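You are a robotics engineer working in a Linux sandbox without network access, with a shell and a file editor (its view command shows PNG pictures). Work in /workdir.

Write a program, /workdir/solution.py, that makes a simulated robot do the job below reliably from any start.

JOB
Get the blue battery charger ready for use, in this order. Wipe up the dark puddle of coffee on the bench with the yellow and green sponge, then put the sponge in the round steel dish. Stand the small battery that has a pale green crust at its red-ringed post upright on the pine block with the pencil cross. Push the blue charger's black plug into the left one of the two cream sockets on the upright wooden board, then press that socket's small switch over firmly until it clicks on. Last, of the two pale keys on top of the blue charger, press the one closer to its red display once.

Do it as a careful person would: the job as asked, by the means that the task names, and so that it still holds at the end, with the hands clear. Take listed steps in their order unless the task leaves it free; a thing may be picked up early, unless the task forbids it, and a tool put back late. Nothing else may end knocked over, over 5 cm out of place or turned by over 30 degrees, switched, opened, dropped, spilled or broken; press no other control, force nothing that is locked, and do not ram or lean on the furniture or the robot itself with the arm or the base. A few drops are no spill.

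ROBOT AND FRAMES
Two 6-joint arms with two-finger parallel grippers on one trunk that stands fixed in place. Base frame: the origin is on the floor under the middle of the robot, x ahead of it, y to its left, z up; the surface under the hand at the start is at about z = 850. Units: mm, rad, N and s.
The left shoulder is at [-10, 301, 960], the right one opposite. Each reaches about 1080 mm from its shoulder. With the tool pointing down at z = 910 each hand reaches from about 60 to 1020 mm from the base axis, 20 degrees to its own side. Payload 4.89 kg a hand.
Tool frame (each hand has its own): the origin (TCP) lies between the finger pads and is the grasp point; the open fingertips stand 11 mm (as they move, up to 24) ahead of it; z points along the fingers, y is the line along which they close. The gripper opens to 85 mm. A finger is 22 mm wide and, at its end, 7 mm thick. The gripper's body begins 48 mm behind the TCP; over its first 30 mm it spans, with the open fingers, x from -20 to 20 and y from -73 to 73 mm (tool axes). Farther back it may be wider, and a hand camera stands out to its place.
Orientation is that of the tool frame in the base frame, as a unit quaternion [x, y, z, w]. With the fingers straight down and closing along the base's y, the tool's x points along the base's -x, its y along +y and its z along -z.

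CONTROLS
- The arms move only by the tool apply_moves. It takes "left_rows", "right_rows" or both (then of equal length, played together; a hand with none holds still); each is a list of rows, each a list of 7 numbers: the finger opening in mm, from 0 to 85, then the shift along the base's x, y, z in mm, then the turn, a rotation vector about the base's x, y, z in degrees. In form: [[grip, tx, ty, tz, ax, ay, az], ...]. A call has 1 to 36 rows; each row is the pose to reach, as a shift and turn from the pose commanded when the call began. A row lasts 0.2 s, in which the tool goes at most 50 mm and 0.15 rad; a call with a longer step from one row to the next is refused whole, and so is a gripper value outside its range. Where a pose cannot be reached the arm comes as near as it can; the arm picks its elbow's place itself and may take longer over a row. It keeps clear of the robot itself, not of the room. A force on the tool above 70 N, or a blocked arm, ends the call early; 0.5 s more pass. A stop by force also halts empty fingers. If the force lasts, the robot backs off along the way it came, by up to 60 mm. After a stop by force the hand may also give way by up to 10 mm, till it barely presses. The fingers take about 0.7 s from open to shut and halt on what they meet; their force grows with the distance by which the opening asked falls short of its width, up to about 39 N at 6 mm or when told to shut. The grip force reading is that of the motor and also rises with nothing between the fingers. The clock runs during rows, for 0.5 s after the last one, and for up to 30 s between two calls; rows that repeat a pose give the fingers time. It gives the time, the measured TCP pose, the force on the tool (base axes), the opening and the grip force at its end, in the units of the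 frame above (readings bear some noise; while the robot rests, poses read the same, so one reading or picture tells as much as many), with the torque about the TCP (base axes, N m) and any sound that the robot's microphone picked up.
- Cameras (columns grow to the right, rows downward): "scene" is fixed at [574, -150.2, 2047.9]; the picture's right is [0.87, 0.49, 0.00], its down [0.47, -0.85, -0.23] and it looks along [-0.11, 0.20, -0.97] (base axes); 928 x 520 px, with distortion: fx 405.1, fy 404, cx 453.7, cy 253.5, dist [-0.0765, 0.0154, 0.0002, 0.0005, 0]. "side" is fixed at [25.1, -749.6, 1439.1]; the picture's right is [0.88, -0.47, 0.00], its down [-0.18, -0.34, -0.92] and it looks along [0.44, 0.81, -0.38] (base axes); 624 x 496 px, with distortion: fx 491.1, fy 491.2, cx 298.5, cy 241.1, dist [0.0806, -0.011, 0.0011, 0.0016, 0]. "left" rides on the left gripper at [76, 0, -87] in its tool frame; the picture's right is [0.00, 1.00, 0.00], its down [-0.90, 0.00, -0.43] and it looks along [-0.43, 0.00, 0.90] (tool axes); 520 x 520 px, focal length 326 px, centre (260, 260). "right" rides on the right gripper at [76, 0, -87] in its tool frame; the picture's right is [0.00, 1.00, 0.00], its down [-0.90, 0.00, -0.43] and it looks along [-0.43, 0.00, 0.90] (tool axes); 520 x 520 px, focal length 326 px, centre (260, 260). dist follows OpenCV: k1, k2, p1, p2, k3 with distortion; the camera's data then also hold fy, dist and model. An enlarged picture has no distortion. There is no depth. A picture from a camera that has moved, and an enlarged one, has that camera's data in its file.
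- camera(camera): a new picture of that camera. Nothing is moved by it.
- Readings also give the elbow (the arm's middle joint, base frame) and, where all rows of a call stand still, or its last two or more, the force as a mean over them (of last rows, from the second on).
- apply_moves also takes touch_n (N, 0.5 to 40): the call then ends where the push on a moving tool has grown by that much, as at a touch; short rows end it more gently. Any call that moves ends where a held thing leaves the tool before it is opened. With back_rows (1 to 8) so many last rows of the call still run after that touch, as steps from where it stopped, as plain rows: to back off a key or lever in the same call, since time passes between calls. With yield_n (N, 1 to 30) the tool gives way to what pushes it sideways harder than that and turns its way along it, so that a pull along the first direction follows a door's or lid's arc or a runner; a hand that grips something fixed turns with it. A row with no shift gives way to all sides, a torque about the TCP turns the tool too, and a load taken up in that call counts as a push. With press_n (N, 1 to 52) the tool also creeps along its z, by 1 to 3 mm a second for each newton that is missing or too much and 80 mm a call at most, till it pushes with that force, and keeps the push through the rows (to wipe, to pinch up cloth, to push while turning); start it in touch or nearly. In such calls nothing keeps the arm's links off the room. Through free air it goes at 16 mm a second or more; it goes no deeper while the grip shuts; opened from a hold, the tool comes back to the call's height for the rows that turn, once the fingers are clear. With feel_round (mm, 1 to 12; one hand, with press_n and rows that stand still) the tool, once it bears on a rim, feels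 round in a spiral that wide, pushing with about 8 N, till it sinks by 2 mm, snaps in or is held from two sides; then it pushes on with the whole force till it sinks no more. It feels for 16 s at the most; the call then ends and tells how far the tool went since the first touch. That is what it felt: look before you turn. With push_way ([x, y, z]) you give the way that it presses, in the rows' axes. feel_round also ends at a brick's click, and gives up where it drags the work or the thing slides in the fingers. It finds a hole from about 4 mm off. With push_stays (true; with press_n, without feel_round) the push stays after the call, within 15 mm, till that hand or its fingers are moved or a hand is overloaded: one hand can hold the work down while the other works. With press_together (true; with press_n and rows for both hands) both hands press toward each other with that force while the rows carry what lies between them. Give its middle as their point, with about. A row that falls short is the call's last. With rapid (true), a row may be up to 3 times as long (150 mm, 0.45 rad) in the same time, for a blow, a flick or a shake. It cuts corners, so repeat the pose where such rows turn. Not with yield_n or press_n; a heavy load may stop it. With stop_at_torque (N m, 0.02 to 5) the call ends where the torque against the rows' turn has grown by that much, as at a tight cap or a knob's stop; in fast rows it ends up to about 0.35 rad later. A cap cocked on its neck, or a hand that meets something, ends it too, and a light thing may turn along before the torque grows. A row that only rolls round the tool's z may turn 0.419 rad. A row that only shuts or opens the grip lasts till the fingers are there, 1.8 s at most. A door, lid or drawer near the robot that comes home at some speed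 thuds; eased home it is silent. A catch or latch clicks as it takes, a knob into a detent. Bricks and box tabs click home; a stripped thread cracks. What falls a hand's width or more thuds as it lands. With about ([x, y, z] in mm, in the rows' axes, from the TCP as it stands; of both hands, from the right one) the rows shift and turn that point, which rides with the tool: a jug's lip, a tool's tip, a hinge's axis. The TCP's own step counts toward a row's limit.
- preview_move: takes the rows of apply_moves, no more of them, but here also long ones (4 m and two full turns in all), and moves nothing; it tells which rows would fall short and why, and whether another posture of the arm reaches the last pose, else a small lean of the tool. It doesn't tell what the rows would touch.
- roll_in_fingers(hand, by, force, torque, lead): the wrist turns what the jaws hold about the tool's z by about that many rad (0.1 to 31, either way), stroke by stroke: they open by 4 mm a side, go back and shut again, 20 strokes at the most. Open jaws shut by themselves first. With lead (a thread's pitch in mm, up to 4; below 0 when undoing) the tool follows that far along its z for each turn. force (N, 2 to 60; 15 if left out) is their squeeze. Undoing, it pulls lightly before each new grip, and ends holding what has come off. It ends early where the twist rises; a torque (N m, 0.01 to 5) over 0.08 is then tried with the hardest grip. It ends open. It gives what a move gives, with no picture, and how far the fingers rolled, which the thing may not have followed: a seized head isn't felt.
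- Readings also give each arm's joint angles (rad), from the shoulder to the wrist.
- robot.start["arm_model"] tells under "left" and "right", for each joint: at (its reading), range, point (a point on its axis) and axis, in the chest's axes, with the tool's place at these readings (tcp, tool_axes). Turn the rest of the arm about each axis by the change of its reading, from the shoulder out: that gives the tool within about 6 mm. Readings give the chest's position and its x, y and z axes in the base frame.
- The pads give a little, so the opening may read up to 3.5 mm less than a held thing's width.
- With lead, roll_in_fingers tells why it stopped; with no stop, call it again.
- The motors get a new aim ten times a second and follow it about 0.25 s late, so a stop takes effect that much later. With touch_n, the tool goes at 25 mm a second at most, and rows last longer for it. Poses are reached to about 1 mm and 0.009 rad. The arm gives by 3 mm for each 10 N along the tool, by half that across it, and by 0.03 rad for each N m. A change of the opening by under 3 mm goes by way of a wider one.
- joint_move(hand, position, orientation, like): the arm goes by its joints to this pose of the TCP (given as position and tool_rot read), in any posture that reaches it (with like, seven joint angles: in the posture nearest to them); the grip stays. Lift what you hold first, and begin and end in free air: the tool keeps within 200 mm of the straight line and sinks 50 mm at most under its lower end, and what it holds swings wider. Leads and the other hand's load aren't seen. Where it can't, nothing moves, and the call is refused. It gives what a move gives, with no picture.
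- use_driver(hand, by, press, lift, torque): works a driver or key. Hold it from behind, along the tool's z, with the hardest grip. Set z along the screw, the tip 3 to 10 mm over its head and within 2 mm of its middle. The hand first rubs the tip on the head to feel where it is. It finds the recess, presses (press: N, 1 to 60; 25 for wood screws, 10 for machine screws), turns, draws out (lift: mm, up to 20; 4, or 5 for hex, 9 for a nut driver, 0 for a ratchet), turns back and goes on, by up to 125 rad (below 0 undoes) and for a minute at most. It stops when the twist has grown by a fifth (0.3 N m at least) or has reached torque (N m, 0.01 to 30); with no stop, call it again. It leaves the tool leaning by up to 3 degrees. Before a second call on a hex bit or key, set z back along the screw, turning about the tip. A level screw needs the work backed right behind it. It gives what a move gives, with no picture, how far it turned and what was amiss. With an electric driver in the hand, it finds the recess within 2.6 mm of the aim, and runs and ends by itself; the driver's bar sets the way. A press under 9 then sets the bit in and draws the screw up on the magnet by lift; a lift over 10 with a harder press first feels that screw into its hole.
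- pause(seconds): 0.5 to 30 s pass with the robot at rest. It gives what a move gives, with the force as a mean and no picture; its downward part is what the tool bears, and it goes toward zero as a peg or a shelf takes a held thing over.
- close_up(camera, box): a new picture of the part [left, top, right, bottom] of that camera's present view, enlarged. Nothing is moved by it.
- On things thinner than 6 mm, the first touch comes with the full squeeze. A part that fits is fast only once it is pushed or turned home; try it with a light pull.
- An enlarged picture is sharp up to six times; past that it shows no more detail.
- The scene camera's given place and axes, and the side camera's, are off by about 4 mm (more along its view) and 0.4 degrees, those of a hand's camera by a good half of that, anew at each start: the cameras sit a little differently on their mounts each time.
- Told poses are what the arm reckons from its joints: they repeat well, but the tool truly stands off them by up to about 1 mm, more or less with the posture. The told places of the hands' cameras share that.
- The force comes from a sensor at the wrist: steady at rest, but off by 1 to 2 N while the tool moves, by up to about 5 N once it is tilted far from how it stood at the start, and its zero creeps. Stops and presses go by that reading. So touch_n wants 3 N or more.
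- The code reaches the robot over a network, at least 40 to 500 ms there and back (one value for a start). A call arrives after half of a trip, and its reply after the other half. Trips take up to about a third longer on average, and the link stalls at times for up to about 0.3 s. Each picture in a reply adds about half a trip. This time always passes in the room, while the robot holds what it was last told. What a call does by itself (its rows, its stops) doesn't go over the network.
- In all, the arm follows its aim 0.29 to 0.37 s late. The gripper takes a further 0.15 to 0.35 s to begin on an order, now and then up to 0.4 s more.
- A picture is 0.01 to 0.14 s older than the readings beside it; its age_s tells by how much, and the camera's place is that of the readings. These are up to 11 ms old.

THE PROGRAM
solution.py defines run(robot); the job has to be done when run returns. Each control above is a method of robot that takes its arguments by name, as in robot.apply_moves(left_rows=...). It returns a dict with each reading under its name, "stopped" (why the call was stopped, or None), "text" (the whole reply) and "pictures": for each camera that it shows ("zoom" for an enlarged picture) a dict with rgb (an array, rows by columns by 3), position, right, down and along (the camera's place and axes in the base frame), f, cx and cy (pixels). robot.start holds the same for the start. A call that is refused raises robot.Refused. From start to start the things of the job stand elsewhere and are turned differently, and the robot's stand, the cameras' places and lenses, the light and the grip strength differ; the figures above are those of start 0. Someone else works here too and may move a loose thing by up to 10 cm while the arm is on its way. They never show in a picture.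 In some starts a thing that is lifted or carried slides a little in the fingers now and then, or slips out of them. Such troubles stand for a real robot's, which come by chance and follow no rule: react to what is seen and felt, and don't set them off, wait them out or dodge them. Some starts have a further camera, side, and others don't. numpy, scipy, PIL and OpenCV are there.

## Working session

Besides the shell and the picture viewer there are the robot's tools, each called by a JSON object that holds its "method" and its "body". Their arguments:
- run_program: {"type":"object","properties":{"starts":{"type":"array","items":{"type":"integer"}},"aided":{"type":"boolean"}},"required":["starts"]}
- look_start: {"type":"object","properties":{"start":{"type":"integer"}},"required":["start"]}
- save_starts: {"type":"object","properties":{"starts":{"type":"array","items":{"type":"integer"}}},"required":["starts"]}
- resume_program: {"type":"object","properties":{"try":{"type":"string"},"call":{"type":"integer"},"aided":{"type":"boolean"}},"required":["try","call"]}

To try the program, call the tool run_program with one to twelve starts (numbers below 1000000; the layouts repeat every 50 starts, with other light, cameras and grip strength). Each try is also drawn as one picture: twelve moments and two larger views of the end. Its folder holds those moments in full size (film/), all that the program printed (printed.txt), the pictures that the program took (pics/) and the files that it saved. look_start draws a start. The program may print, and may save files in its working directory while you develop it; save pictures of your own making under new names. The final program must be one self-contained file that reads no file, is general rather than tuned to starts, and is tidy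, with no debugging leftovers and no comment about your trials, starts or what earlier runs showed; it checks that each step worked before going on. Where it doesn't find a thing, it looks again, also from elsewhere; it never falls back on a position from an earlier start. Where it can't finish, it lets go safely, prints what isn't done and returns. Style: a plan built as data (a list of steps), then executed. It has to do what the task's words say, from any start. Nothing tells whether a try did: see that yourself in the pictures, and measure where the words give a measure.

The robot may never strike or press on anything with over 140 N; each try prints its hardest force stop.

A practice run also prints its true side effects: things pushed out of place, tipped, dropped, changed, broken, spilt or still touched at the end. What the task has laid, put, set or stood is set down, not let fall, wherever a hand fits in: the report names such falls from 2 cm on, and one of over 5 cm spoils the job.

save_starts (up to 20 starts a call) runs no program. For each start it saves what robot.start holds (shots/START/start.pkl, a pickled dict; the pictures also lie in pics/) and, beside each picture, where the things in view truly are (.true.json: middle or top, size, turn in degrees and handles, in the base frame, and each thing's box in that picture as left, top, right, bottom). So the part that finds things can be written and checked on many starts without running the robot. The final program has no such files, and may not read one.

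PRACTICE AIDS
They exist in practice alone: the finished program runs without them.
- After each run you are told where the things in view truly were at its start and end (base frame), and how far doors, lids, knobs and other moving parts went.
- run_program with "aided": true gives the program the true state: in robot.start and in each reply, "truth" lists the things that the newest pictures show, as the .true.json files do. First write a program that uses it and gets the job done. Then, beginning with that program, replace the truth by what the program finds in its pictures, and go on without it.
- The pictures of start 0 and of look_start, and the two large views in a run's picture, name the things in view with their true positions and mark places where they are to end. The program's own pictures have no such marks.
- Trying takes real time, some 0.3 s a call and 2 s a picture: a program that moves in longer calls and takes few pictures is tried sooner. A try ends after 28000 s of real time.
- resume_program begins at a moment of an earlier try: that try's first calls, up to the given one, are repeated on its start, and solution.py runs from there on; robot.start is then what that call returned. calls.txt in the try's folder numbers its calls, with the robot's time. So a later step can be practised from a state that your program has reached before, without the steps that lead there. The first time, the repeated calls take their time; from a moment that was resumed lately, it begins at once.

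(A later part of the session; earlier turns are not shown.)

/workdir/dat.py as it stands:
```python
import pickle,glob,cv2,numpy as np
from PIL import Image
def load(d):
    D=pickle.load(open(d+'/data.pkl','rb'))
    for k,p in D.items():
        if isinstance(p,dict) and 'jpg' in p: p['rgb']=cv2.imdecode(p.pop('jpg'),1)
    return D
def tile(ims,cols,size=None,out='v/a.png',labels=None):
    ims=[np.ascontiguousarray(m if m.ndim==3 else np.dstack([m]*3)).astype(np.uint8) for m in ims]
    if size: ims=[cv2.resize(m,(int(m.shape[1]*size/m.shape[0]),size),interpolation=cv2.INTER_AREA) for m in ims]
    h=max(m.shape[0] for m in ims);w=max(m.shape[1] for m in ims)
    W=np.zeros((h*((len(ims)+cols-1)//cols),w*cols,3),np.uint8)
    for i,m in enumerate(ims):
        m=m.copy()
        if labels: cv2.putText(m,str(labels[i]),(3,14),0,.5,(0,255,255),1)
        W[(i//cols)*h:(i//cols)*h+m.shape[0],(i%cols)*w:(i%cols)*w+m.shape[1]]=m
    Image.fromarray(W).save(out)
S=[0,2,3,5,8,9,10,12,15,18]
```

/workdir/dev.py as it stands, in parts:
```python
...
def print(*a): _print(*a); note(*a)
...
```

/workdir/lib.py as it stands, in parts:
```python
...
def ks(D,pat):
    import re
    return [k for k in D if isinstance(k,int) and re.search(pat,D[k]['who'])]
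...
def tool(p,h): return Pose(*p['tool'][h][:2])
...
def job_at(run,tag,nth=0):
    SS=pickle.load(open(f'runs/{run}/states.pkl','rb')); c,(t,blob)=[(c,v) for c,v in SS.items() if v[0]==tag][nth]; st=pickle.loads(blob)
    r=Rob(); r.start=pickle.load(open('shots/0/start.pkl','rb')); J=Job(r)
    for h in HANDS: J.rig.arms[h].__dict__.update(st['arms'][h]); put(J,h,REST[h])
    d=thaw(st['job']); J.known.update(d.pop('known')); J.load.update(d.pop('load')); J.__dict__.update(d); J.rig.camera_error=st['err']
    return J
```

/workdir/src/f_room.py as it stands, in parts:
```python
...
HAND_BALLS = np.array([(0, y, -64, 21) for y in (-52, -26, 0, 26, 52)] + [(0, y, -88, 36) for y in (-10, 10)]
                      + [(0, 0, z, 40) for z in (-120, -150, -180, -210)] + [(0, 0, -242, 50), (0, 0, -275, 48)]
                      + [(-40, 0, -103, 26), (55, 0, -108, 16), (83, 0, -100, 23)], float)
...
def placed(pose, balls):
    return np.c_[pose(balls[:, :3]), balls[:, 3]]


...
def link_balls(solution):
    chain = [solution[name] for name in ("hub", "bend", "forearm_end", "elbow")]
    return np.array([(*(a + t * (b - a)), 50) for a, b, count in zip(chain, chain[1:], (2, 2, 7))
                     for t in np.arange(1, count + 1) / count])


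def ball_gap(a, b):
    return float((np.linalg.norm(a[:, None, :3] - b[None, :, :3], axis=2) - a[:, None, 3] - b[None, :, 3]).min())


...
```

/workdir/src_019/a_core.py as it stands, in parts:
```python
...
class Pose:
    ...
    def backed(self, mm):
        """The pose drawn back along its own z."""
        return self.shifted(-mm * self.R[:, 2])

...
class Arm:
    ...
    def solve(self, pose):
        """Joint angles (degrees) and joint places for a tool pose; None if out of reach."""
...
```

```bash
cd /workdir; cat src/h_steps.py; cat dev.py
```

```text
# ---------------------------------------------------------------- the steps of the job

SPONGE_GRIP, SPONGE_DEPTH, BATTERY_DEPTH = 44.0, 1.0, 22.0
SPONGE_BALLS, BATTERY_BALLS = box_balls(Pose(), SPONGE_SIZE, 15.0), box_balls(Pose(), BATTERY_SIZE, 16.0)
POST_OFFSET, POST_WIDTH, POST_OPENING = 52.0, 16.0, 38.0
CARRY = 49.0            # how high the underside of a carried thing rides above the bench


def rectangle_gap(points, frame, size):
    local = np.abs(frame.inv()(points)[:, :2]) - size[:2] / 2
    return float((np.linalg.norm(np.maximum(local, 0), axis=1) + np.minimum(local.max(1), 0)).min())


def block_shows_at(view, block):
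    """Whether the edges of the block's top and of its foot lie where they are expected."""
    fits = [snap_box(view, block, BLOCK_SIZE, 0, by_foot) for by_foot in (True, False)]
    return np.mean([share * (apart(seen, block)[0] < 9 and apart(seen, block)[1] < 5) for seen, share in fits]) > 0.76


def trailed(top, end, shift):
    """Poses that the battery's top passes through when the post at one end is drawn along a shift."""
    post, tail, poses = top([end * POST_OFFSET, 0, 0]), top([-end * BATTERY_SIZE[0] / 2, 0, 0]), [top]
    for _ in range(4):
        post = post + shift / 4
        way = unit(post - tail)
        tail = post - way * (POST_OFFSET + BATTERY_SIZE[0] / 2)
        poses.append(flat_pose(post - way * POST_OFFSET, heading(way)))
    return poses


class Chores(Bench):
    """The coffee, the sponge and the battery."""

    block_doubted = None

    def look_round(self):
        for hand in HANDS:
            if not self.calibrate(hand, self.rig.robot.start["pictures"][hand]):
                self.park(hand)
                self.calibrate(hand, self.rig.call("camera", camera=hand)["pictures"][hand])
        self.search(list(FINDERS))
        self.room.travel("right", pointing_down(self.known["sockets"].p + [-230, 120, 280]))
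        for _, point in find_plugs(self.look("right"), (self.known["sockets"].p + [-150, 220, 0], (140, 220))):
            if self.room.things_gap(np.array([[*point, 0]])) > 8:
                self.known["plug"] = Pose(point - 9 * UP, DOWN)
                break

    def take_sponge(self):
        if "left" in self.held:
            return
        if not self.reach_round("left", "sponge", SPONGE_DEPTH, SPONGE_SIZE[1], (0, 12, -12, 24, -24)):
            raise NoRoom("there is no room for the fingers round the sponge")
        self.close_on("left", "sponge", SPONGE_GRIP, (30, 64), SPONGE_BALLS)
        self.rise("left", CARRY)
        self.measure_held_sponge()

    def measure_held_sponge(self):
        self.check_hold("left")
        inside = self.held["left"][1]
        slide = sponge_slide(picture(self.rig, "left"), self.rig.pose("left") @ inside)
        if slide is not None and abs(slide) > 7:
            inside = inside @ Pose([slide, 0, 0])
            self.sits("left", inside, SPONGE_BALLS)
            if np.linalg.norm(inside.p) > 32:
                self.put_back()
                raise Trouble("the sponge is held too near its end")

    def sponge_at(self, point, yaw, above):
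        return flat_pose([point[0], point[1], BENCH + SPONGE_SIZE[2] + above], yaw)

    def plan_wipe(self, wet, leads, bits):
        """Places of the sponge's middle, from a landing spot free of leads over all the wet and back; and its yaw."""
        options = []
        for way in range(0, 360, 30):
            frame = flat_pose([0, 0, BENCH], way)
            local = frame.inv()(wet)
            (near, right), (far, left) = local[:, :2].min(0), local[:, :2].max(0)
            spare = max(0.0, left - right + 24 - SPONGE_SIZE[0])
            lanes = (left + right) / 2 + np.linspace(-spare / 2, spare / 2, 1 + math.ceil(spare / 50))
            for order in (lanes, lanes[::-1]):
                for back in (0, 20, 40, 60, 85):
                    first = near - 5 - back
                    stops = [(x, lane) for lane in order for x in (first, far - 16, near - 5)]
                    stops += [(x, lane) for lane in order[::-1] for x in (near - 5, far + 8, near - 5)][1:] + stops[:1]
                    path = frame(np.c_[stops, np.zeros(len(stops))])
                    spots = [flat_pose(point + SPONGE_SIZE[2] * UP, way + 90) for point in path]
                    room = min(min(self.room.things_gap(box_balls(spot, SPONGE_SIZE + [0, 14, 0], 15.0), ("plug",)),
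                                   rectangle_gap(bits, spot, SPONGE_SIZE)) for spot in spots)
                    free = min(rectangle_gap(leads, spot, SPONGE_SIZE) for spot in (spots[0], spots[-1]))
                    merit = 3 * min(room, 12) + 3 * min(free, 22) - 0.1 * back - 0.03 * abs(wrap(way + 90, 180))
                    options.append((merit, path, way + 90))
        return max(options, key=lambda option: option[0])[1:]

    def wipe(self, wet, leads, bits):
        path, yaw = self.plan_wipe(wet, leads, bits)
        above = self.carrying("left", self.sponge_at(path[0], yaw, CARRY))
        self.make_way("left", above)
        self.room.travel("left", above, margin=2.0, mm=30)
        self.rig.move("left", above.shifted((14 - CARRY) * UP), mm=15)
        self.rig.feel("left", above.shifted((-CARRY - 8) * UP), 4.0, mm=3.0)
        self.check_hold("left")
        begin = self.rig.pose("left")
        poses = self.rig.steps("left", [begin.shifted(point - path[0]) for point in path], 13, 5)
        for first in range(0, len(poses), 34):
            level = self.rig.pose("left").p[2] - begin.p[2]
            part = [pose.shifted(level * UP) for pose in poses[first:first + 34]]
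            stopped = self.rig.play("left", part + part[-1:], press_n=6.0)
            if stopped or self.rig.pose("left").p[2] < BENCH + 24:
                break
        self.rise("left", CARRY + 2)
        self.check_hold("left")

    def still_wet(self):
        """Looks over the wiped part of the bench: the points that are still wet, and the leads seen there."""
        middle, wet, leads = (self.wet.min(0) + self.wet.max(0)) / 2, [np.zeros((0, 3))], []
        for offset in (-48, 48):
            self.room.travel_to_any("left", hovering(middle + [62 + offset, 0, 0], 165))
            view = self.look("left")
            chart = Chart(view, Pose(middle), 170, 1.0)
            was = np.zeros(chart.seen.shape, np.uint8)
            cv2.fillConvexPoly(was, cv2.convexHull(chart.pixel(self.wet).astype(np.int32)), 1)
            black = sum(blobs(chart, blackness(chart.rgb, chart.wood), 2.5, (150, 1e6)), np.zeros_like(was))
            from_puddle, from_leads = (ndimage.distance_transform_edt(mask == 0) for mask in (was, black))
            marks = (wetness(chart) & (from_puddle < 4)) | (beads(chart) & (from_puddle < 55) & (from_leads > 15))
            for spot in blobs(chart, marks & (np.abs(chart.points[..., 0] - middle[0] - offset) < 55), 2.5, (20, 1e6)):
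                if self.room.things_gap(np.array([[*chart.points[spot].mean(0)[:2], BENCH + 15, 0]])) > 18:
                    wet.append(chart.points[spot])
            leads.append(stray_things(view, middle, 190)[0])
        return np.vstack(wet), np.vstack(leads)

    def wipe_up_coffee(self):
        if self.wet is None:
            (_, puddle, self.wet), view = self.locate("left", "puddle", height=260)
            self.strays, self.to_wipe = stray_things(view, puddle.p, 190), self.wet
        self.take_sponge()
        for drops in (30, 60, 120, 200):
            self.wipe(self.to_wipe, *self.strays)
            wet, self.strays[0] = self.still_wet()
            if len(wet) < drops:
                return
            self.to_wipe = wet
        raise Trouble("coffee is left on the bench")

    def stow_sponge(self):
        if "left" not in self.held:
            self.locate("left", "dish")
            self.take_sponge()
        else:
            self.measure_held_sponge()
        for _ in range(4):
            dish = self.known["dish"]
            here = self.rig.pose("left") @ self.held["left"][1]
            above = self.carrying("left", self.sponge_at(dish.p, heading(here.R[:, 0]), DISH_FLOOR + CARRY - 1))
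            self.room.travel("left", above, ignore=("dish",), margin=2.0, mm=30)
            rim = fit_rim(self.look("left"), dish.p)
            if rim and rim[0] > 0.6 and apart(rim[1], dish)[0] < 9:
                break
            self.locate("left", "dish")
            if apart(self.known["dish"], dish)[0] < 8:
                self.room.travel("left", above, ignore=("dish",), margin=2.0, mm=30)
                break
        else:
            raise Trouble("the dish does not stay in its place")
        self.rig.feel("left", above.shifted((-CARRY - 6) * UP), 3.5, mm=3.0)
        self.check_hold("left")
        self.release("left", SPONGE_SIZE[1] + 13)
        self.rise("left", 150)
        self.rig.set_grip("left", OPEN)
        if not self.sponge_in_dish():
            raise Trouble("the sponge does not lie in the dish")

    def sponge_in_dish(self):
        """Judges that from where the left hand is, above the dish."""
        view, last = self.look("left"), self.known["dish"]
        dish = fit_rim(view, last.p) or find_dish(view, (last.p, 150))
        if dish:
            self.known["dish"] = dish[1]
        sponge = find_sponge(view, (self.known["dish"].p, 150), BENCH + DISH_FLOOR)
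        if sponge is None or apart(sponge[1], self.known["dish"])[0] > 20:
            return False
        self.known["sponge"] = sponge[1]
        return True

    def plan_drag(self):
        """A pinch on one of the battery's posts, and the shift that leaves the most room round the battery."""
        top, options = self.known["battery"], []
        gripped = np.vstack([BATTERY_BALLS, placed(Pose([0, 0, -BATTERY_DEPTH], DOWN), np.vstack([finger_balls(OPEN), HAND_BALLS]))])
        for end in (-1, 1):
            pinches = [Pose(top([end * POST_OFFSET, 0, 4.5 + 11 * math.sin(math.radians(lean))]),
                            turn("z", yaw) @ turn("y", way * lean) @ DOWN).backed(tip_reach(POST_WIDTH))
                       for lean in (0, 15, 30) for way in (-1, 1) for yaw in sorted(range(-150, 181, 30), key=abs)]
            pinch = next((pinch for pinch in pinches if self.approach_gap("right", pinch, POST_OPENING, "battery") > 7), None)
            for way in range(0, 360, 15) if pinch else ():
                shift = 60 * turn("z", way)[:, 0]
                poses = trailed(top, end, shift)
                gaps = [self.room.things_gap(placed(pose, BATTERY_BALLS), ("battery",)) for pose in poses]
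                if min(gaps) > min(gaps[0], 4) - 2 and self.room.way_gap("right", [pinch, pinch.shifted(shift)], ("battery", "arm"), POST_WIDTH) > 4:
                    room = self.room.things_gap(placed(poses[-1], gripped), ("battery",))
                    options.append((room + 0.3 * gaps[-1], len(options), pinch, shift))
        if not options:
            raise NoRoom("there is no room for the hand at the battery")
        return max(options)[2:]

    def drag_battery_clear(self):
        """Takes the battery by a post, eases that end off the bench and trails it away from what stands near."""
        pinch, shift = self.plan_drag()
        self.room.travel("right", pinch.backed(60))
        self.rig.set_grip("right", POST_OPENING)
        self.rig.feel("right", pinch, 6.0)
        if abs(self.rig.set_grip("right", 0) - POST_WIDTH) < 5:
            here = self.rig.pose("right")
            self.rig.move("right", here.shifted(4 * UP), mm=2)
            self.rig.feel("right", here.shifted(4 * UP + shift), 20.0, mm=4.0)
            self.rig.move("right", self.rig.pose("right").shifted(-4 * UP), mm=2)
            self.known["battery"] = self.known["battery"].shifted((self.rig.pose("right").p - here.p) * [0.8, 0.8, 0])
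        self.rig.set_grip("right", POST_OPENING)
        self.rig.move("right", self.rig.pose("right").backed(70), mm=20)

    def take_battery(self):
        """Lifts the battery by its middle; the torque on the wrist tells whether it hangs evenly."""
        if not self.reach_round("right", "battery", BATTERY_DEPTH, BATTERY_SIZE[1], (0, 6, -6)):
            self.drag_battery_clear()
            raise Trouble("the battery had to be moved clear first")
        empty = self.rig.wrench("right")
        self.close_on("right", "battery", 0, (58, 70), BATTERY_BALLS)
        self.rise("right", 20, pace=7.0)
        self.check_hold("right")
        load, inside = self.rig.wrench("right") - empty, self.held["right"][1]
        lever = self.rig.pose("right").R @ inside(-BATTERY_SIZE[2] / 2 * UP)
        off_centre = np.linalg.norm((load[3:] - np.cross(lever, load[:3]))[:2]) / max(-load[2], 8.0)
        if off_centre > 16 or load[2] > -10:
            self.set_down("right")
            raise Trouble("the battery does not hang well in the fingers")
        top = self.rig.pose("right") @ inside
        self.rise("right", BENCH + CARRY - 3 + BATTERY_SIZE[2] - top.p[2], pace=10.0)

    def watch(self, hand, point, azimuths, slants, distance):
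        """Brings a camera to a free place from which it sees the point."""
        poses = [camera_pose(point, azimuth, slant, distance + further)
                 for further in (0, 70) for slant in slants for azimuth in azimuths]
        self.room.travel_to_any(hand, poses, least=25.0)

    def carry_battery(self, above):
        """Carries the battery to a pose over the block, first lifting it beside the block by what it has slid down."""
        inside, pace = self.held["right"][1], {"ignore": ("block", "plug"), "margin": 4.0, "mm": 18, "degrees": 5}
        self.make_way("right", above)
        way = map(self.rig.arms["right"].between(self.rig.pose("right"), above), np.linspace(0, 1, 25)[1:])
        beside = [pose for pose in way if self.room.gap("right", pose, pace["ignore"]) > 4
                  and rectangle_gap((pose @ inside)(BATTERY_BALLS[:, :3]), self.known["block"], BLOCK_SIZE) > 34]
        if beside:
            self.room.travel("right", beside[-1], **pace)
        sag = battery_sag(picture(self.rig, "right"), self.rig.pose("right") @ inside)
        self.check_hold("right")
        if sag > 3:
            self.sits("right", inside.backed(sag), BATTERY_BALLS)
            self.rise("right", sag, pace=10.0)
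            above = above.shifted(sag * UP)
        self.room.travel("right", above, **pace)

    def stand_battery(self):
        if "right" not in self.held:
            self.park("left")
            self.locate("right", "block")
            self.take_battery()
        self.check_hold("right")
        block, spare = self.known["block"], CARRY - 3 - BLOCK_SIZE[2]
        above = self.carrying("right", block.shifted((BATTERY_SIZE[2] + spare) * UP))
        self.carry_battery(above)
        hovering_at = self.rig.pose("right")
        side = -90 + wrap(heading(block.R[:, 1]) + 90, 180)
        self.watch("left", block.p, [side + d for d in (0, 25, -25, 50, -50, 75, -75)], (42, 34), 340)
        in_place = block_shows_at(self.look("left"), block)
        self.check_hold("right")
        if self.block_doubted is not None and max(apart(self.block_doubted, block)) < 5:
            in_place = True
        if not (in_place and self.rig.feel("right", above.shifted((-spare - 9) * UP), 12.0, mm=2.0)):
            self.block_doubted = block
            self.rig.move("right", hovering_at, mm=10)
            self.put_back()
            raise Trouble("the block is no longer where it was")
        self.rig.play("right", [self.rig.pose("right").shifted(-k * UP) for k in (1, 2, 3, 4, 4)])
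        self.check_hold("right")
        self.release("right", OPEN)
        self.rig.move("right", self.rig.pose("right").backed(90), mm=20)
        self.park("left")
        if not self.battery_on_block(16, 12):
            raise Trouble("the battery does not stand well on the block")

    def battery_on_block(self, mm, degrees):
        """Whether the battery stands upright on the block, no more than so far off its middle and its line."""
        (_, battery), _ = self.locate("right", "battery", height=190)
        distance, angle = apart(battery, self.known["block"])
        return battery.p[2] > self.known["block"].p[2] + BATTERY_SIZE[2] - 1 and distance < mm and angle < degrees

    def see_all_holds(self):
        """Looks whether the sponge and the battery are still where they were put, and puts back what is not."""
        self.put_back()
        self.park("right")
        self.locate("left", "dish", height=160)
        if not self.sponge_in_dish():
            self.stow_sponge()
        self.park("left")
        if not self.battery_on_block(25, 20):
            self.stand_battery()


import pickle, time, sys, traceback, base64
CALLS=[0]; NPIC=[0]; REC={}; VERBOSE=True
_call=Rig.call
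def call(self,name,**k):
    r=_call(self,name,**k); CALLS[0]+=1
    who=' < '.join(f.name for f in traceback.extract_stack()[-2:1:-1] if f.name not in('call','play','attempt','run','<module>','_attempt','<listcomp>','g','move','travel'))[:70]
    if r.get('pictures'):
        cam=list(r['pictures'])[0]; p=dict(r['pictures'][cam]); p['jpg']=cv2.imencode('.png',p.pop('rgb'))[1]
        p['cam']=k['camera']; p['err']=self.camera_error.get(k['camera']); p['who']=who
        p['tool']={h:(self.pose(h).p,self.pose(h).R,self.opening(h)) for h in HANDS}; p['truth']=r.get('truth'); REC[CALLS[0]]=p
        LOG.write(f"{CALLS[0]} pic {k['camera']} {who}\n")
    else:
        h='left' if 'left_rows' in k else 'right'
        ex={a:b for a,b in r.items() if not a.startswith(('left','right','chest')) and a not in('t','text','stopped','truth','pictures') and b}
        opt={a:b for a,b in k.items() if not a.endswith('_rows') or a=='back_rows'}
        LOG.write(f"{CALLS[0]} t{r['t']} {h[0]} {r[h+'_position']} F{r[h+'_contact_force']} T{r[h+'_wrist_torque']} o{r[h+'_opening']}/{r[h+'_finger_force']} {opt or ''} {who} {'STOP '+r['stopped'][:110] if r['stopped'] else ''} {str(ex)[:300] if ex else ''}\n")
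        if 'feel_round' in k or 'back_rows' in k or k.get('touch_n',0)>20: LOG.write('   TEXT '+' | '.join(l for l in r['text'].split('\n') if not l.startswith(('left','right','chest')))[:900]+'\n')
    LOG.flush()
    return r
Rig.call=call
def note(*a): LOG.write('   # '+' '.join(str(np.round(x,2)) if isinstance(x,(float,np.ndarray,np.floating)) else str(x) for x in a)+'\n'); LOG.flush()
_best=PlugFit.best
def best(self,g,keep=4):
    p,s=_best(self,g,keep); note('fit',float(s),self.match(p,self.offsets),p.p,'z',p.R[:,2],'x',p.R[:,0],'vs first guess',p.angle_to(g[0]),p.p-g[0].p,'off',np.abs(self.offsets).max(1))
    REC['fit%d'%CALLS[0]]={'p':p.p,'R':p.R,'off':self.offsets,'blk':self.blockers,'at':[v.at for v in self.views]}
    return p,s
PlugFit.best=best
_print=print
def print(*a): _print(*a); note(*a)
_attempt=attempt
def freeze(o):
    if isinstance(o,Pose): return ('POSE',o.p,o.R)
    if isinstance(o,dict): return {k:freeze(v) for k,v in o.items()}
    if isinstance(o,(list,tuple)): return type(o)(freeze(v) for v in o)
    return o
def thaw(o):
    if isinstance(o,tuple) and len(o)==3 and isinstance(o[0],str) and o[0]=='POSE': return Pose(o[1],o[2])
    if isinstance(o,dict): return {k:thaw(v) for k,v in o.items()}
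    if isinstance(o,(list,tuple)): return type(o)(thaw(v) for v in o)
    return o
STATES={}
def dump(job,tag):
    STATES[CALLS[0]]=(tag,pickle.dumps({'job':freeze({k:v for k,v in job.__dict__.items() if k not in('rig','room')}),'t':job.rig.now['t'],'grip':dict(job.rig.grip),'err':job.rig.camera_error,'arms':{h:a.__dict__ for h,a in job.rig.arms.items()}}))
    pickle.dump(STATES,open('states.pkl','wb')); note('STATE',tag,'call',CALLS[0],'t',job.rig.now['t'])
for _n in('take_plug','hand_over','insert_plug'):
    def _w(f,n):
        def g(self,*a,**k): dump(self,n); return f(self,*a,**k)
        return g
    setattr(Job,_n,_w(getattr(Job,_n),_n))
def attempt(job,step):
    dump(job,step['do'])
    try: ok=_attempt(job,step)
    finally: pickle.dump(REC,open('data.pkl','wb'))
    if step['do']=='look_round': note({k:v.p.round().tolist() for k,v in job.known.items()},job.rig.camera_error)
    return ok
def _noted(f,n):
    def g(*a,**k):
        r=f(*a,**k); note(n,r.p if isinstance(r,Pose) else r); return r
    return g
battery_sag=_noted(battery_sag,'SAG'); plug_shift=_noted(plug_shift,'SHIFT'); sponge_slide=_noted(sponge_slide,'SLIDE')
Job.ease_pins_in=_noted(Job.ease_pins_in,'DEPTH'); Job.slots_by_plug=_noted(Job.slots_by_plug,'AIM')
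RESUMES=None
_run=run
def run(robot):
    global LOG, Job
    LOG=open('log.txt','w')
    if RESUMES:
        RESUME=min(RESUMES,key=lambda r:abs(r[3]-robot.start['t']))
        st=pickle.loads(base64.b64decode(RESUME[1])); CALLS[0]=RESUME[2]
        def arm_init(self,start,hand): self.__dict__.update(st['arms'][hand])
        Arm.__init__=arm_init
        init=Job.__init__
        def job_init(self,robot):
            init(self,robot); d=thaw(st['job']); self.known.update(d.pop('known')); self.load.update(d.pop('load')); self.__dict__.update(d)
            self.rig.grip=st['grip']; self.rig.camera_error=st['err']
        Job.__init__=job_init
        names=[s['do'] for s in PLAN]; del PLAN[:names.index(RESUME[0] if RESUME[0] in names else 'plug_in')]
    _run(robot)
_cw=Job.count_winding
def count_winding(self): _cw(self); note('WINDING',float(self.winding)) if 'plug' in self.known and self.socket_measured else None
Job.count_winding=count_winding
```

```bash
cd /workdir; ls runs | tail -15; d=$(ls -d runs/*020*170* 2>/dev/null | head -1); echo $d; grep -n "STATE\|Trying\|fell" $d/log.txt | head -40
```

```text
019_start36
019_start37
019_start38
020_start100
020_start105
020_start107
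020_start110
020_start115
020_start170
020_start177
020_start32
020_start33
020_start72
020_start73
020_start88
runs/020_start170
1:   # STATE look_round call 0 t 0.0
9:   # STATE wipe_up_coffee call 6 t 11.6
34:   # STATE stow_sponge call 29 t 69.6
44:   # STATE stand_battery call 37 t 85.7
71:   # STATE plug_in call 62 t 138.6
77:   # STATE take_plug call 67 t 145.5
97:   # STATE hand_over call 83 t 187.2
109:   # Trying to push the plug into the left socket: the right hand fell short of its aim.
112:   # STATE hand_over call 94 t 214.4
117:   # Trying to push the plug into the left socket: the right hand fell short of its aim.
120:   # STATE hand_over call 99 t 220.8
125:   # Trying to push the plug into the left socket: the right hand fell short of its aim.
135:   # STATE take_plug call 110 t 245.2
156:   # STATE hand_over call 127 t 290.7
179:   # STATE insert_plug call 144 t 340.4
222:   # STATE switch_on call 180 t 414.6
234:   # STATE press_key call 190 t 437.2
244:   # STATE see_all_holds call 198 t 455.4
251:   # STATE clear_hands call 204 t 467.1
```

```bash
cd /workdir; cat lib.py; cat t32.py
```

```text
import glob,time,pickle
exec(''.join(open(f).read() for f in sorted(glob.glob('/workdir/src/*.py'))))
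from dat import load,tile,S
def V(p): return View(p,p['err'])
def ks(D,pat):
    import re
    return [k for k in D if isinstance(k,int) and re.search(pat,D[k]['who'])]
def TR(p): return {t['name']:t for t in p['truth']}
def tool(p,h): return Pose(*p['tool'][h][:2])
def thaw(o):
    if isinstance(o,tuple) and len(o)==3 and isinstance(o[0],str) and o[0]=='POSE': return Pose(o[1],o[2])
    if isinstance(o,dict): return {k:thaw(v) for k,v in o.items()}
    if isinstance(o,(list,tuple)): return type(o)(thaw(v) for v in o)
    return o
class Rob: pass
def put(J,h,P,opening=85.):
    J.rig.now=dict(J.rig.now); J.rig.now[h+'_position']=P.p; J.rig.now[h+'_tool_rot']=Rotation.from_matrix(P.R).as_quat(); J.rig.now[h+'_opening']=opening
def job_at(run,tag,nth=0):
    SS=pickle.load(open(f'runs/{run}/states.pkl','rb')); c,(t,blob)=[(c,v) for c,v in SS.items() if v[0]==tag][nth]; st=pickle.loads(blob)
    r=Rob(); r.start=pickle.load(open('shots/0/start.pkl','rb')); J=Job(r)
    for h in HANDS: J.rig.arms[h].__dict__.update(st['arms'][h]); put(J,h,REST[h])
    d=thaw(st['job']); J.known.update(d.pop('known')); J.load.update(d.pop('load')); J.__dict__.update(d); J.rig.camera_error=st['err']
    return J
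from lib import *
import os,sys
from multiprocessing import Pool
runs={}
for d in sorted(glob.glob('runs/01[4-9]_start*')):
    s=int(d.split('start')[1])%50
    if os.path.exists(d+'/data.pkl') and 'STATE insert_plug' in open(d+'/log.txt').read(): runs[s]=d[5:]
def one(s):
    r=runs[s]; D=load('runs/'+r); fk=[k for k in D if isinstance(k,str) and k.startswith('fit')][0]; plug=Pose(D[fk]['p'],D[fk]['R'])
    J=job_at(r,'take_plug'); J.known['plug']=plug
    t=time.time(); J.winding+=wrap(heading(plug.R[:,0])-J.winding)
    o=list(J.direct_grasps(plug)); d=min([c for c,_,_ in o]+[999])
    if d>=HAND_OVER_COST: o+=J.lifting_grasps(plug)
    if not o: return f'{s} none'
    c,h,g=min(o,key=lambda o:o[0]); out=f'{s} w{J.winding:.0f} tilt{slant_of(plug):.0f} direct {d:.0f} -> {h} {c:.0f} {time.time()-t:.1f}s j6 {J.rig.arms[h].solve(plug@g)["joints"][5]:.0f} slant {slant_of(plug@g):.0f}'
    put(J,h,plug@g,11 if h=='left' else 35); J.count_winding(); J.held[h]=('plug',g.inv(),11); J.load[h]=('plug',placed(g.inv(),PLUG_BALLS)); J.taken_from['plug']=plug
    up=(plug@g).shifted(135*UP); put(J,h,up,11 if h=='left' else 35)
    if h=='right':
        st=J.known['sockets'].backed(46)@g; w=J.room.way(h,up,st); put(J,h,st,35)
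        out+=f' way {w and len(w)} home j6 {J.rig.arms[h].solve(J.known["sockets"]@g)["joints"][5]:.0f} end {J.winding_at(h,st):.0f}'
    else:
        partners=[g for _,g in sorted(BODY_GRASPS,key=lambda p:p[0]) if J.fits_socket(g)]
        m=J.meeting(g,up,J.winding,partners); w=J.room.way(h,up,m[1]); put(J,h,m[1],11); P=m[1]@g.inv()
        out+=f' meet {m[0]:.0f} way {w and len(w)} at {J.winding_at(h,m[1]):.0f} h{heading(P.R[:,0]):.0f} ptilt {slant_of(P):.0f} z{P.p[2]:.0f}'
    rp=J.resting_poses(h); out+=f' rest {len(rp)}'+(f' {J.winding_at(h,rp[0]@g):.0f}' if rp else '')
    return out
with Pool(8) as p:
    for l in p.map(one,sorted(runs)): print(l)
```

```bash
cd /workdir; sed -n 95,180p runs/020_start170/log.txt | cut -c1-260
```

```text
82 t183.9 l [560.6, -0.4, 917.2] F[1.1, -0.9, 1.0] T[0.32, 0.23, 0.05] o12.7/22.0  set_grip < close_on < grasp_plug < take_plug < plug_in  
83 t187.2 l [560.6, -0.3, 1051.3] F[2.0, -0.9, -2.7] T[0.27, 0.28, 0.07] o12.7/21.9  rise < take_plug < plug_in  
   # STATE hand_over call 83 t 187.2
   # WINDING -206.73
84 t195.7 l [583.2, 0.6, 1036.0] F[0.5, -1.6, 0.5] T[0.17, 0.05, -0.19] o12.7/22.2  hand_over < plug_in  
85 t198.2 l [587.0, 0.9, 1032.0] F[1.3, -2.0, 0.9] T[0.26, 0.09, -0.29] o12.7/21.9  hand_over < plug_in  
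86 t201.8 r [447.6, -38.7, 1113.1] F[0.3, -0.4, 1.3] T[-0.01, 0.13, -0.05] o85.1/0.1  travel_to_any < view_along < measure_held_plug < hand_over < plug_in  
87 pic right close_picture < view_along < measure_held_plug < hand_over < plug_in
88 t205.4 r [548.3, -93.9, 1131.8] F[1.7, -0.5, 0.1] T[0.07, 0.27, 0.06] o85.1/0.0  travel_to_any < view_along < measure_held_plug < hand_over < plug_in  
89 pic right close_picture < view_along < measure_held_plug < hand_over < plug_in
90 pic left close_picture < measure_held_plug < hand_over < plug_in
   # fit 0.67 [0.64 0.73 0.7 ] [ 543.97  -21.56 1010.44] z [ 0.06 -0.65 -0.76] x [1.   0.06 0.03] vs first guess 3.87 [-0.44 -6.15 -1.18] off [1.26 0.88 0.09]
91 t210.6 r [488.4, 26.7, 1064.9] F[-2.0, 2.4, 1.0] T[-0.19, -0.14, -0.15] o85.1/0.0  grasp_plug < hand_over < plug_in  
92 t211.5 r [487.9, 27.1, 1065.0] F[-1.6, 2.5, 1.7] T[-0.14, -0.05, -0.2] o85.1/0.2  grasp_plug < hand_over < plug_in  
   # Trying to push the plug into the left socket: the right hand fell short of its aim.
93 t213.1 r [487.9, 27.0, 1065.0] F[-1.7, 2.6, 1.3] T[-0.18, -0.09, -0.2] o85.1/0.1 {'seconds': 1.0} recover  
94 t214.4 r [487.9, 27.0, 1065.0] F[-1.8, 2.6, 1.3] T[-0.17, -0.1, -0.19] o85.1/0.0  set_grip < recover  
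   # STATE hand_over call 94 t 214.4
   # WINDING -10.94
95 t215.8 l [588.4, 1.9, 1032.9] F[0.8, -1.7, 0.8] T[0.23, 0.04, -0.21] o12.7/22.5  hand_over < plug_in  
96 t217.0 r [486.2, 23.1, 1066.8] F[-1.7, 2.1, 1.3] T[-0.15, -0.06, -0.17] o85.1/0.0  travel_to_any < view_along < measure_held_plug < hand_over < plug_in  
97 t217.9 r [486.2, 23.2, 1066.7] F[-1.5, 1.9, 1.5] T[-0.12, -0.02, -0.16] o85.1/0.0  travel_to_any < view_along < measure_held_plug < hand_over < plug_in  
   # Trying to push the plug into the left socket: the right hand fell short of its aim.
98 t219.5 r [486.2, 23.2, 1066.8] F[-1.9, 1.8, 1.5] T[-0.12, -0.07, -0.13] o85.1/0.0 {'seconds': 1.0} recover  
99 t220.8 r [486.2, 23.2, 1066.8] F[-1.8, 1.6, 1.4] T[-0.11, -0.07, -0.12] o85.1/0.0  set_grip < recover  
   # STATE hand_over call 99 t 220.8
   # WINDING -12.48
100 t222.2 l [588.4, 1.8, 1032.8] F[1.0, -1.8, 0.7] T[0.23, 0.07, -0.24] o12.7/22.4  hand_over < plug_in  
101 t223.1 r [486.2, 23.2, 1066.7] F[-1.7, 1.8, 1.0] T[-0.15, -0.1, -0.14] o85.1/0.0  travel_to_any < view_along < measure_held_plug < hand_over < plug_in  
102 t224.0 r [486.2, 23.2, 1066.8] F[-1.5, 1.9, 1.3] T[-0.13, -0.07, -0.17] o85.1/0.0  travel_to_any < view_along < measure_held_plug < hand_over < plug_in  
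   # Trying to push the plug into the left socket: the right hand fell short of its aim.
103 t225.6 r [486.2, 23.2, 1066.7] F[-1.5, 1.7, 1.3] T[-0.13, -0.07, -0.16] o85.1/0.0 {'seconds': 1.0} recover  
104 t226.9 r [486.2, 23.2, 1066.7] F[-1.4, 2.0, 1.1] T[-0.16, -0.07, -0.19] o85.1/0.0  set_grip < recover  
105 t231.0 r [339.8, -419.6, 1260.5] F[-0.1, -0.1, -0.3] T[0.01, 0.01, -0.01] o85.1/0.1  park < put_back < plug_in  
106 t235.4 l [571.5, -25.8, 940.6] F[0.8, -1.0, -2.1] T[0.19, 0.12, 0.04] o12.7/22.0  travel_to_any < put_back < plug_in  
107 t239.0 l [571.6, -26.4, 894.8] F[1.5, -0.7, -2.1] T[0.17, 0.18, 0.1] o12.7/21.9 {'touch_n': 4.0} feel < set_down < put_back < plug_in STOP stopped in row 15 (left hand): the force on the tool changed by as much as was asked; the commanded pose now l {'stop
   # WINDING -74.44
108 t240.9 l [572.0, -25.6, 894.9] F[1.4, -1.2, -2.4] T[0.34, 0.14, 0.11] o41.2/0.0  set_grip < release < release < set_down < put_back < plug_in  
109 t243.3 l [569.2, -76.1, 969.8] F[1.6, -0.7, -2.2] T[0.28, 0.17, 0.12] o41.2/0.0  set_down < put_back < plug_in  
110 t245.2 l [569.2, -76.0, 969.8] F[1.4, -1.2, -2.0] T[0.32, 0.13, 0.11] o85.1/0.0  set_grip < set_down < put_back < plug_in  
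   # STATE take_plug call 110 t 245.2
111 t250.9 l [360.7, 440.6, 1259.4] F[0.2, -0.1, 0.2] T[0.02, 0.02, 0.01] o85.1/0.0  park < take_plug < plug_in  
112 t254.9 r [569.0, 18.9, 1119.5] F[0.1, -0.2, -0.1] T[0.02, 0.01, 0.0] o85.1/0.1  travel_to_any < measure_lying_plug < take_plug < plug_in  
113 pic right picture < look < measure_lying_plug < take_plug < plug_in
114 t258.8 r [585.1, -70.8, 992.3] F[1.2, -0.7, 0.4] T[0.07, 0.22, 0.04] o85.1/0.1  travel_to_any < view_along < measure_lying_plug < take_plug < plug_in  
115 pic right close_picture < view_along < measure_lying_plug < take_plug < plug_in
116 t262.4 r [550.5, 9.5, 1006.7] F[-0.2, 0.1, 0.0] T[-0.01, -0.02, -0.02] o85.1/0.0  travel_to_any < view_along < measure_lying_plug < take_plug < plug_in  
117 pic right close_picture < view_along < measure_lying_plug < take_plug < plug_in
118 t266.1 r [584.7, 89.0, 991.6] F[-1.4, 1.3, 0.4] T[-0.19, -0.22, 0.05] o85.1/0.1  travel_to_any < view_along < measure_lying_plug < take_plug < plug_in  
119 pic right close_picture < view_along < measure_lying_plug < take_plug < plug_in
   # fit 0.78 [0.84 0.79 0.54] [604.58   8.81 868.33] z [-0.01 -0.01 -1.  ] x [-0.94 -0.35  0.01] vs first guess 179.59 [  0.33  -0.81 -24.83] off [1.38 0.59 0.79]
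120 t271.9 r [339.7, -420.0, 1260.3] F[0.5, -0.3, 0.2] T[0.05, 0.1, 0.0] o85.1/0.1  park < take_plug < plug_in  
121 t278.1 l [575.2, -48.9, 959.7] F[1.5, -0.7, -1.6] T[0.21, 0.16, 0.1] o85.1/0.0  grasp_plug < take_plug < plug_in  
122 pic left close_picture < grasp_plug < take_plug < plug_in
   # SHIFT [-0.3  -0.2   0.07]
123 t280.4 l [575.2, -48.8, 959.7] F[1.7, -0.8, -1.4] T[0.21, 0.2, 0.11] o31.9/0.0  set_grip < grasp_plug < take_plug < plug_in  
124 t282.3 l [574.1, -30.2, 928.6] F[1.6, -1.1, -1.6] T[0.26, 0.18, 0.12] o31.9/0.2  grasp_plug < take_plug < plug_in  
125 t285.4 l [574.1, -11.1, 894.3] F[1.9, -1.4, -1.0] T[0.25, 0.21, 0.13] o31.9/0.1 {'touch_n': 6.0} feel < grasp_plug < take_plug < plug_in  
   # WINDING -159.74
126 t287.3 l [574.1, -11.1, 894.3] F[1.5, -1.2, -0.9] T[0.24, 0.18, 0.11] o12.7/21.4  set_grip < close_on < grasp_plug < take_plug < plug_in  
127 t290.7 l [573.4, -10.6, 1029.7] F[1.9, -1.1, -2.7] T[0.31, 0.25, 0.12] o12.7/21.8  rise < take_plug < plug_in  
   # STATE hand_over call 127 t 290.7
   # WINDING -159.71
128 t298.8 l [556.1, 13.8, 1026.5] F[0.6, -0.5, 0.3] T[0.04, 0.04, -0.06] o12.7/21.7  hand_over < plug_in  
129 t303.6 l [545.5, 27.1, 1025.1] F[0.1, -1.3, 1.6] T[0.28, 0.0, 0.01] o13.1/21.3  hand_over < plug_in  
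130 t307.1 r [445.5, -36.6, 1112.3] F[0.4, 0.2, 1.0] T[-0.07, 0.12, -0.1] o85.1/0.1  travel_to_any < view_along < measure_held_plug < hand_over < plug_in  
131 pic right close_picture < view_along < measure_held_plug < hand_over < plug_in
132 t311.0 r [546.8, -92.1, 1131.3] F[1.1, -1.2, 0.7] T[0.14, 0.2, 0.01] o85.1/0.1  travel_to_any < view_along < measure_held_plug < hand_over < plug_in  
133 pic right close_picture < view_along < measure_held_plug < hand_over < plug_in
134 pic left close_picture < measure_held_plug < hand_over < plug_in
   # fit 0.69 [0.74 0.45 0.82] [ 543.04  -16.34 1011.4 ] z [-0.33 -0.33 -0.88] x [ 0.04  0.93 -0.36] vs first guess 2.52 [-1.34 -1.09 -0.48] off [1.24 0.94 0.18]
135 t320.6 r [567.1, -45.1, 1102.2] F[1.5, -1.9, 0.3] T[0.29, 0.22, 0.01] o85.1/0.2  grasp_plug < hand_over < plug_in  
136 pic right close_picture < grasp_plug < hand_over < plug_in
   # SHIFT [ 0.36 -1.84  0.05]
137 t322.7 r [567.1, -45.1, 1102.1] F[1.5, -1.7, 0.9] T[0.23, 0.2, 0.01] o54.0/0.1  set_grip < grasp_plug < hand_over < plug_in  
138 t324.6 r [558.2, -34.1, 1069.0] F[2.1, -1.1, 0.7] T[0.16, 0.27, 0.06] o54.0/0.1  grasp_plug < hand_over < plug_in  
139 t327.7 r [549.9, -20.8, 1033.5] F[1.4, -1.3, 0.6] T[0.19, 0.2, 0.03] o54.0/0.1 {'touch_n': 6.0} feel < grasp_plug < hand_over < plug_in  
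   # WINDING 93.43
140 t329.4 r [549.7, -21.0, 1033.6] F[0.7, -1.9, 0.5] T[0.17, 0.12, 0.06] o36.5/21.6  set_grip < close_on < grasp_plug < hand_over < plug_in  
   # WINDING 93.43
141 t331.4 l [545.7, 27.2, 1025.0] F[0.0, 0.2, 2.2] T[0.11, 0.05, 0.02] o31.9/0.0  set_grip < release < release < plug_in  
142 t333.9 l [530.3, 71.0, 1101.8] F[0.0, -0.3, 2.3] T[0.18, 0.06, 0.03] o31.9/0.2  plug_in  
143 t336.2 l [530.3, 70.9, 1101.8] F[0.1, -0.1, 2.1] T[0.15, 0.06, 0.03] o85.1/0.0  set_grip < plug_in  
144 t340.4 l [359.8, 440.1, 1259.8] F[0.7, -1.0, -0.4] T[0.16, 0.07, 0.0] o85.1/0.1  park < plug_in  
   # STATE insert_plug call 144 t 340.4
145 t346.9 r [563.1, -250.9, 998.0] F[-0.1, 1.8, 1.5] T[-0.12, 0.13, -0.31] o35.9/21.8  line_up < insert_plug < plug_in  
```

```bash
cd /workdir; cat > t36.py <<'E'
from lib import *
import os,re
def parts(J,h,P):
    s=J.rig.arms[h].solve(P); return placed(P,HAND_BALLS[:7]),placed(P,HAND_BALLS[7:13]),placed(P,HAND_BALLS[13:]),link_balls(s)
for d in sorted(glob.glob('runs/01[5-9]_start*')+glob.glob('runs/02*_start*')):
    if not os.path.exists(d+'/data.pkl'): continue
    txt=open(d+'/log.txt').read()
    if 'STATE hand_over' not in txt: continue
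    D=load(d); J=job_at(d[5:],'hand_over')
    for k in ks(D,'close_picture < grasp_plug < hand_over'):
        L,R=tool(D[k],'left'),tool(D[k],'right')
        out=[]
        for P in (R,R.backed(-75)):
            a,b=parts(J,'left',L),parts(J,'right',P)
            out.append(f"all {ball_gap(np.vstack(a),np.vstack(b)):4.0f} wr-wr {ball_gap(a[1],b[1]):4.0f} link-link {ball_gap(a[3],b[3]):4.0f} link-hand {min(ball_gap(a[3],np.vstack(b[:3])),ball_gap(b[3],np.vstack(a[:3]))):4.0f}")
        print(d[5:],k,' | '.join(out),'short' in txt)
E
python3 t36.py; grep -l "fell short" runs/01[5-9]*/log.txt runs/02*/log.txt; sed -n 88,96p runs/020_start170/calls.txt | cut -c1-200; ls runs/020_start170
```

```text
015_start19 126 all   90 wr-wr  163 link-link  303 link-hand  188 | all   39 wr-wr  108 link-link  258 link-hand  162 False
015_start55 89 all   91 wr-wr  163 link-link  303 link-hand  186 | all   40 wr-wr  109 link-link  258 link-hand  160 False
015_start62 115 all   40 wr-wr  141 link-link  252 link-hand  123 | all   16 wr-wr   91 link-link  215 link-hand  110 False
015_start63 153 all  102 wr-wr  196 link-link  356 link-hand  232 | all   59 wr-wr  139 link-link  306 link-hand  187 False
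015_start65 89 all   89 wr-wr  162 link-link  302 link-hand  185 | all   38 wr-wr  108 link-link  257 link-hand  158 False
015_start68 89 all   86 wr-wr  159 link-link  298 link-hand  181 | all   36 wr-wr  105 link-link  254 link-hand  156 False
016_start13 134 all  123 wr-wr  213 link-link  384 link-hand  260 | all   75 wr-wr  153 link-link  332 link-hand  207 False
016_start67 95 all   89 wr-wr  149 link-link  278 link-hand  162 | all   34 wr-wr   99 link-link  234 link-hand  132 False
017_start20 90 all  116 wr-wr  186 link-link  338 link-hand  221 | all   51 wr-wr  133 link-link  288 link-hand  175 False
017_start24 90 all   85 wr-wr  157 link-link  296 link-hand  186 | all   35 wr-wr  104 link-link  251 link-hand  160 False
017_start25 91 all   79 wr-wr  129 link-link  242 link-hand  150 | all   23 wr-wr   81 link-link  202 link-hand  136 False
017_start27 117 all  121 wr-wr  186 link-link  339 link-hand  217 | all   60 wr-wr  130 link-link  290 link-hand  173 False
017_start29 90 all   72 wr-wr  140 link-link  264 link-hand  144 | all   30 wr-wr   90 link-link  222 link-hand  124 False
019_start31 127 all   62 wr-wr  123 link-link  242 link-hand  150 | all   26 wr-wr   75 link-link  197 link-hand  130 False
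019_start32 92 all   75 wr-wr  140 link-link  269 link-hand  148 | all   10 wr-wr   92 link-link  225 link-hand  122 False
019_start32 160 all   88 wr-wr  151 link-link  274 link-hand  176 | all   20 wr-wr   99 link-link  223 link-hand  140 False
019_start32 296 all   76 wr-wr  148 link-link  262 link-hand  194 | all   31 wr-wr   97 link-link  205 link-hand  134 False
019_start32 345 all   91 wr-wr  163 link-link  288 link-hand  211 | all   40 wr-wr  109 link-link  228 link-hand  149 False
019_start32 394 all   91 wr-wr  155 link-link  279 link-hand  181 | all   23 wr-wr  102 link-link  227 link-hand  143 False
019_start32 470 all   85 wr-wr  151 link-link  271 link-hand  168 | all   14 wr-wr  100 link-link  223 link-hand  133 False
019_start32 537 all   86 wr-wr  152 link-link  272 link-hand  170 | all   15 wr-wr  101 link-link  223 link-hand  134 False
019_start34 97 all   75 wr-wr  143 link-link  269 link-hand  150 | all   31 wr-wr   92 link-link  227 link-hand  127 False
019_start35 111 all   59 wr-wr  151 link-link  280 link-hand  181 | all   10 wr-wr  100 link-link  237 link-hand  128 False
019_start36 92 all   90 wr-wr  162 link-link  302 link-hand  190 | all   40 wr-wr  109 link-link  257 link-hand  161 False
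020_start100 115 all   27 wr-wr  127 link-link  235 link-hand  107 | all   11 wr-wr   79 link-link  200 link-hand   99 False
020_start105 92 all   68 wr-wr  167 link-link  281 link-hand  156 | all   25 wr-wr  112 link-link  243 link-hand  141 False
020_start110 96 all   25 wr-wr  125 link-link  235 link-hand  103 | all   16 wr-wr   77 link-link  198 link-hand   95 False
020_start115 92 all   77 wr-wr  176 link-link  293 link-hand  161 | all   35 wr-wr  121 link-link  253 link-hand  142 False
020_start170 136 all   24 wr-wr  124 link-link  242 link-hand  148 | all   12 wr-wr   76 link-link  198 link-hand   94 True
020_start177 93 all   96 wr-wr  192 link-link  338 link-hand  194 | all   57 wr-wr  135 link-link  295 link-hand  160 False
020_start32 107 all   81 wr-wr  184 link-link  331 link-hand  196 | all   23 wr-wr  130 link-link  286 link-hand  154 False
020_start33 110 all   77 wr-wr  176 link-link  296 link-hand  166 | all   36 wr-wr  121 link-link  256 link-hand  145 False
020_start73 96 all   30 wr-wr  128 link-link  231 link-hand  102 | all   18 wr-wr   80 link-link  196 link-hand   94 False
runs/016_start11/log.txt
runs/016_start61/log.txt
runs/020_start170/log.txt
88 205.4 s apply_moves
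89 205.5 s close_up
90 205.7 s close_up
91 210.6 s apply_moves
92 211.5 s apply_moves
93 213.1 s pause
94 214.4 s apply_moves
95 215.8 s apply_moves
96 217.0 s apply_moves
calls.txt
data.pkl
film
film.png
log.txt
pics
printed.txt
solution.py
states.pkl
```

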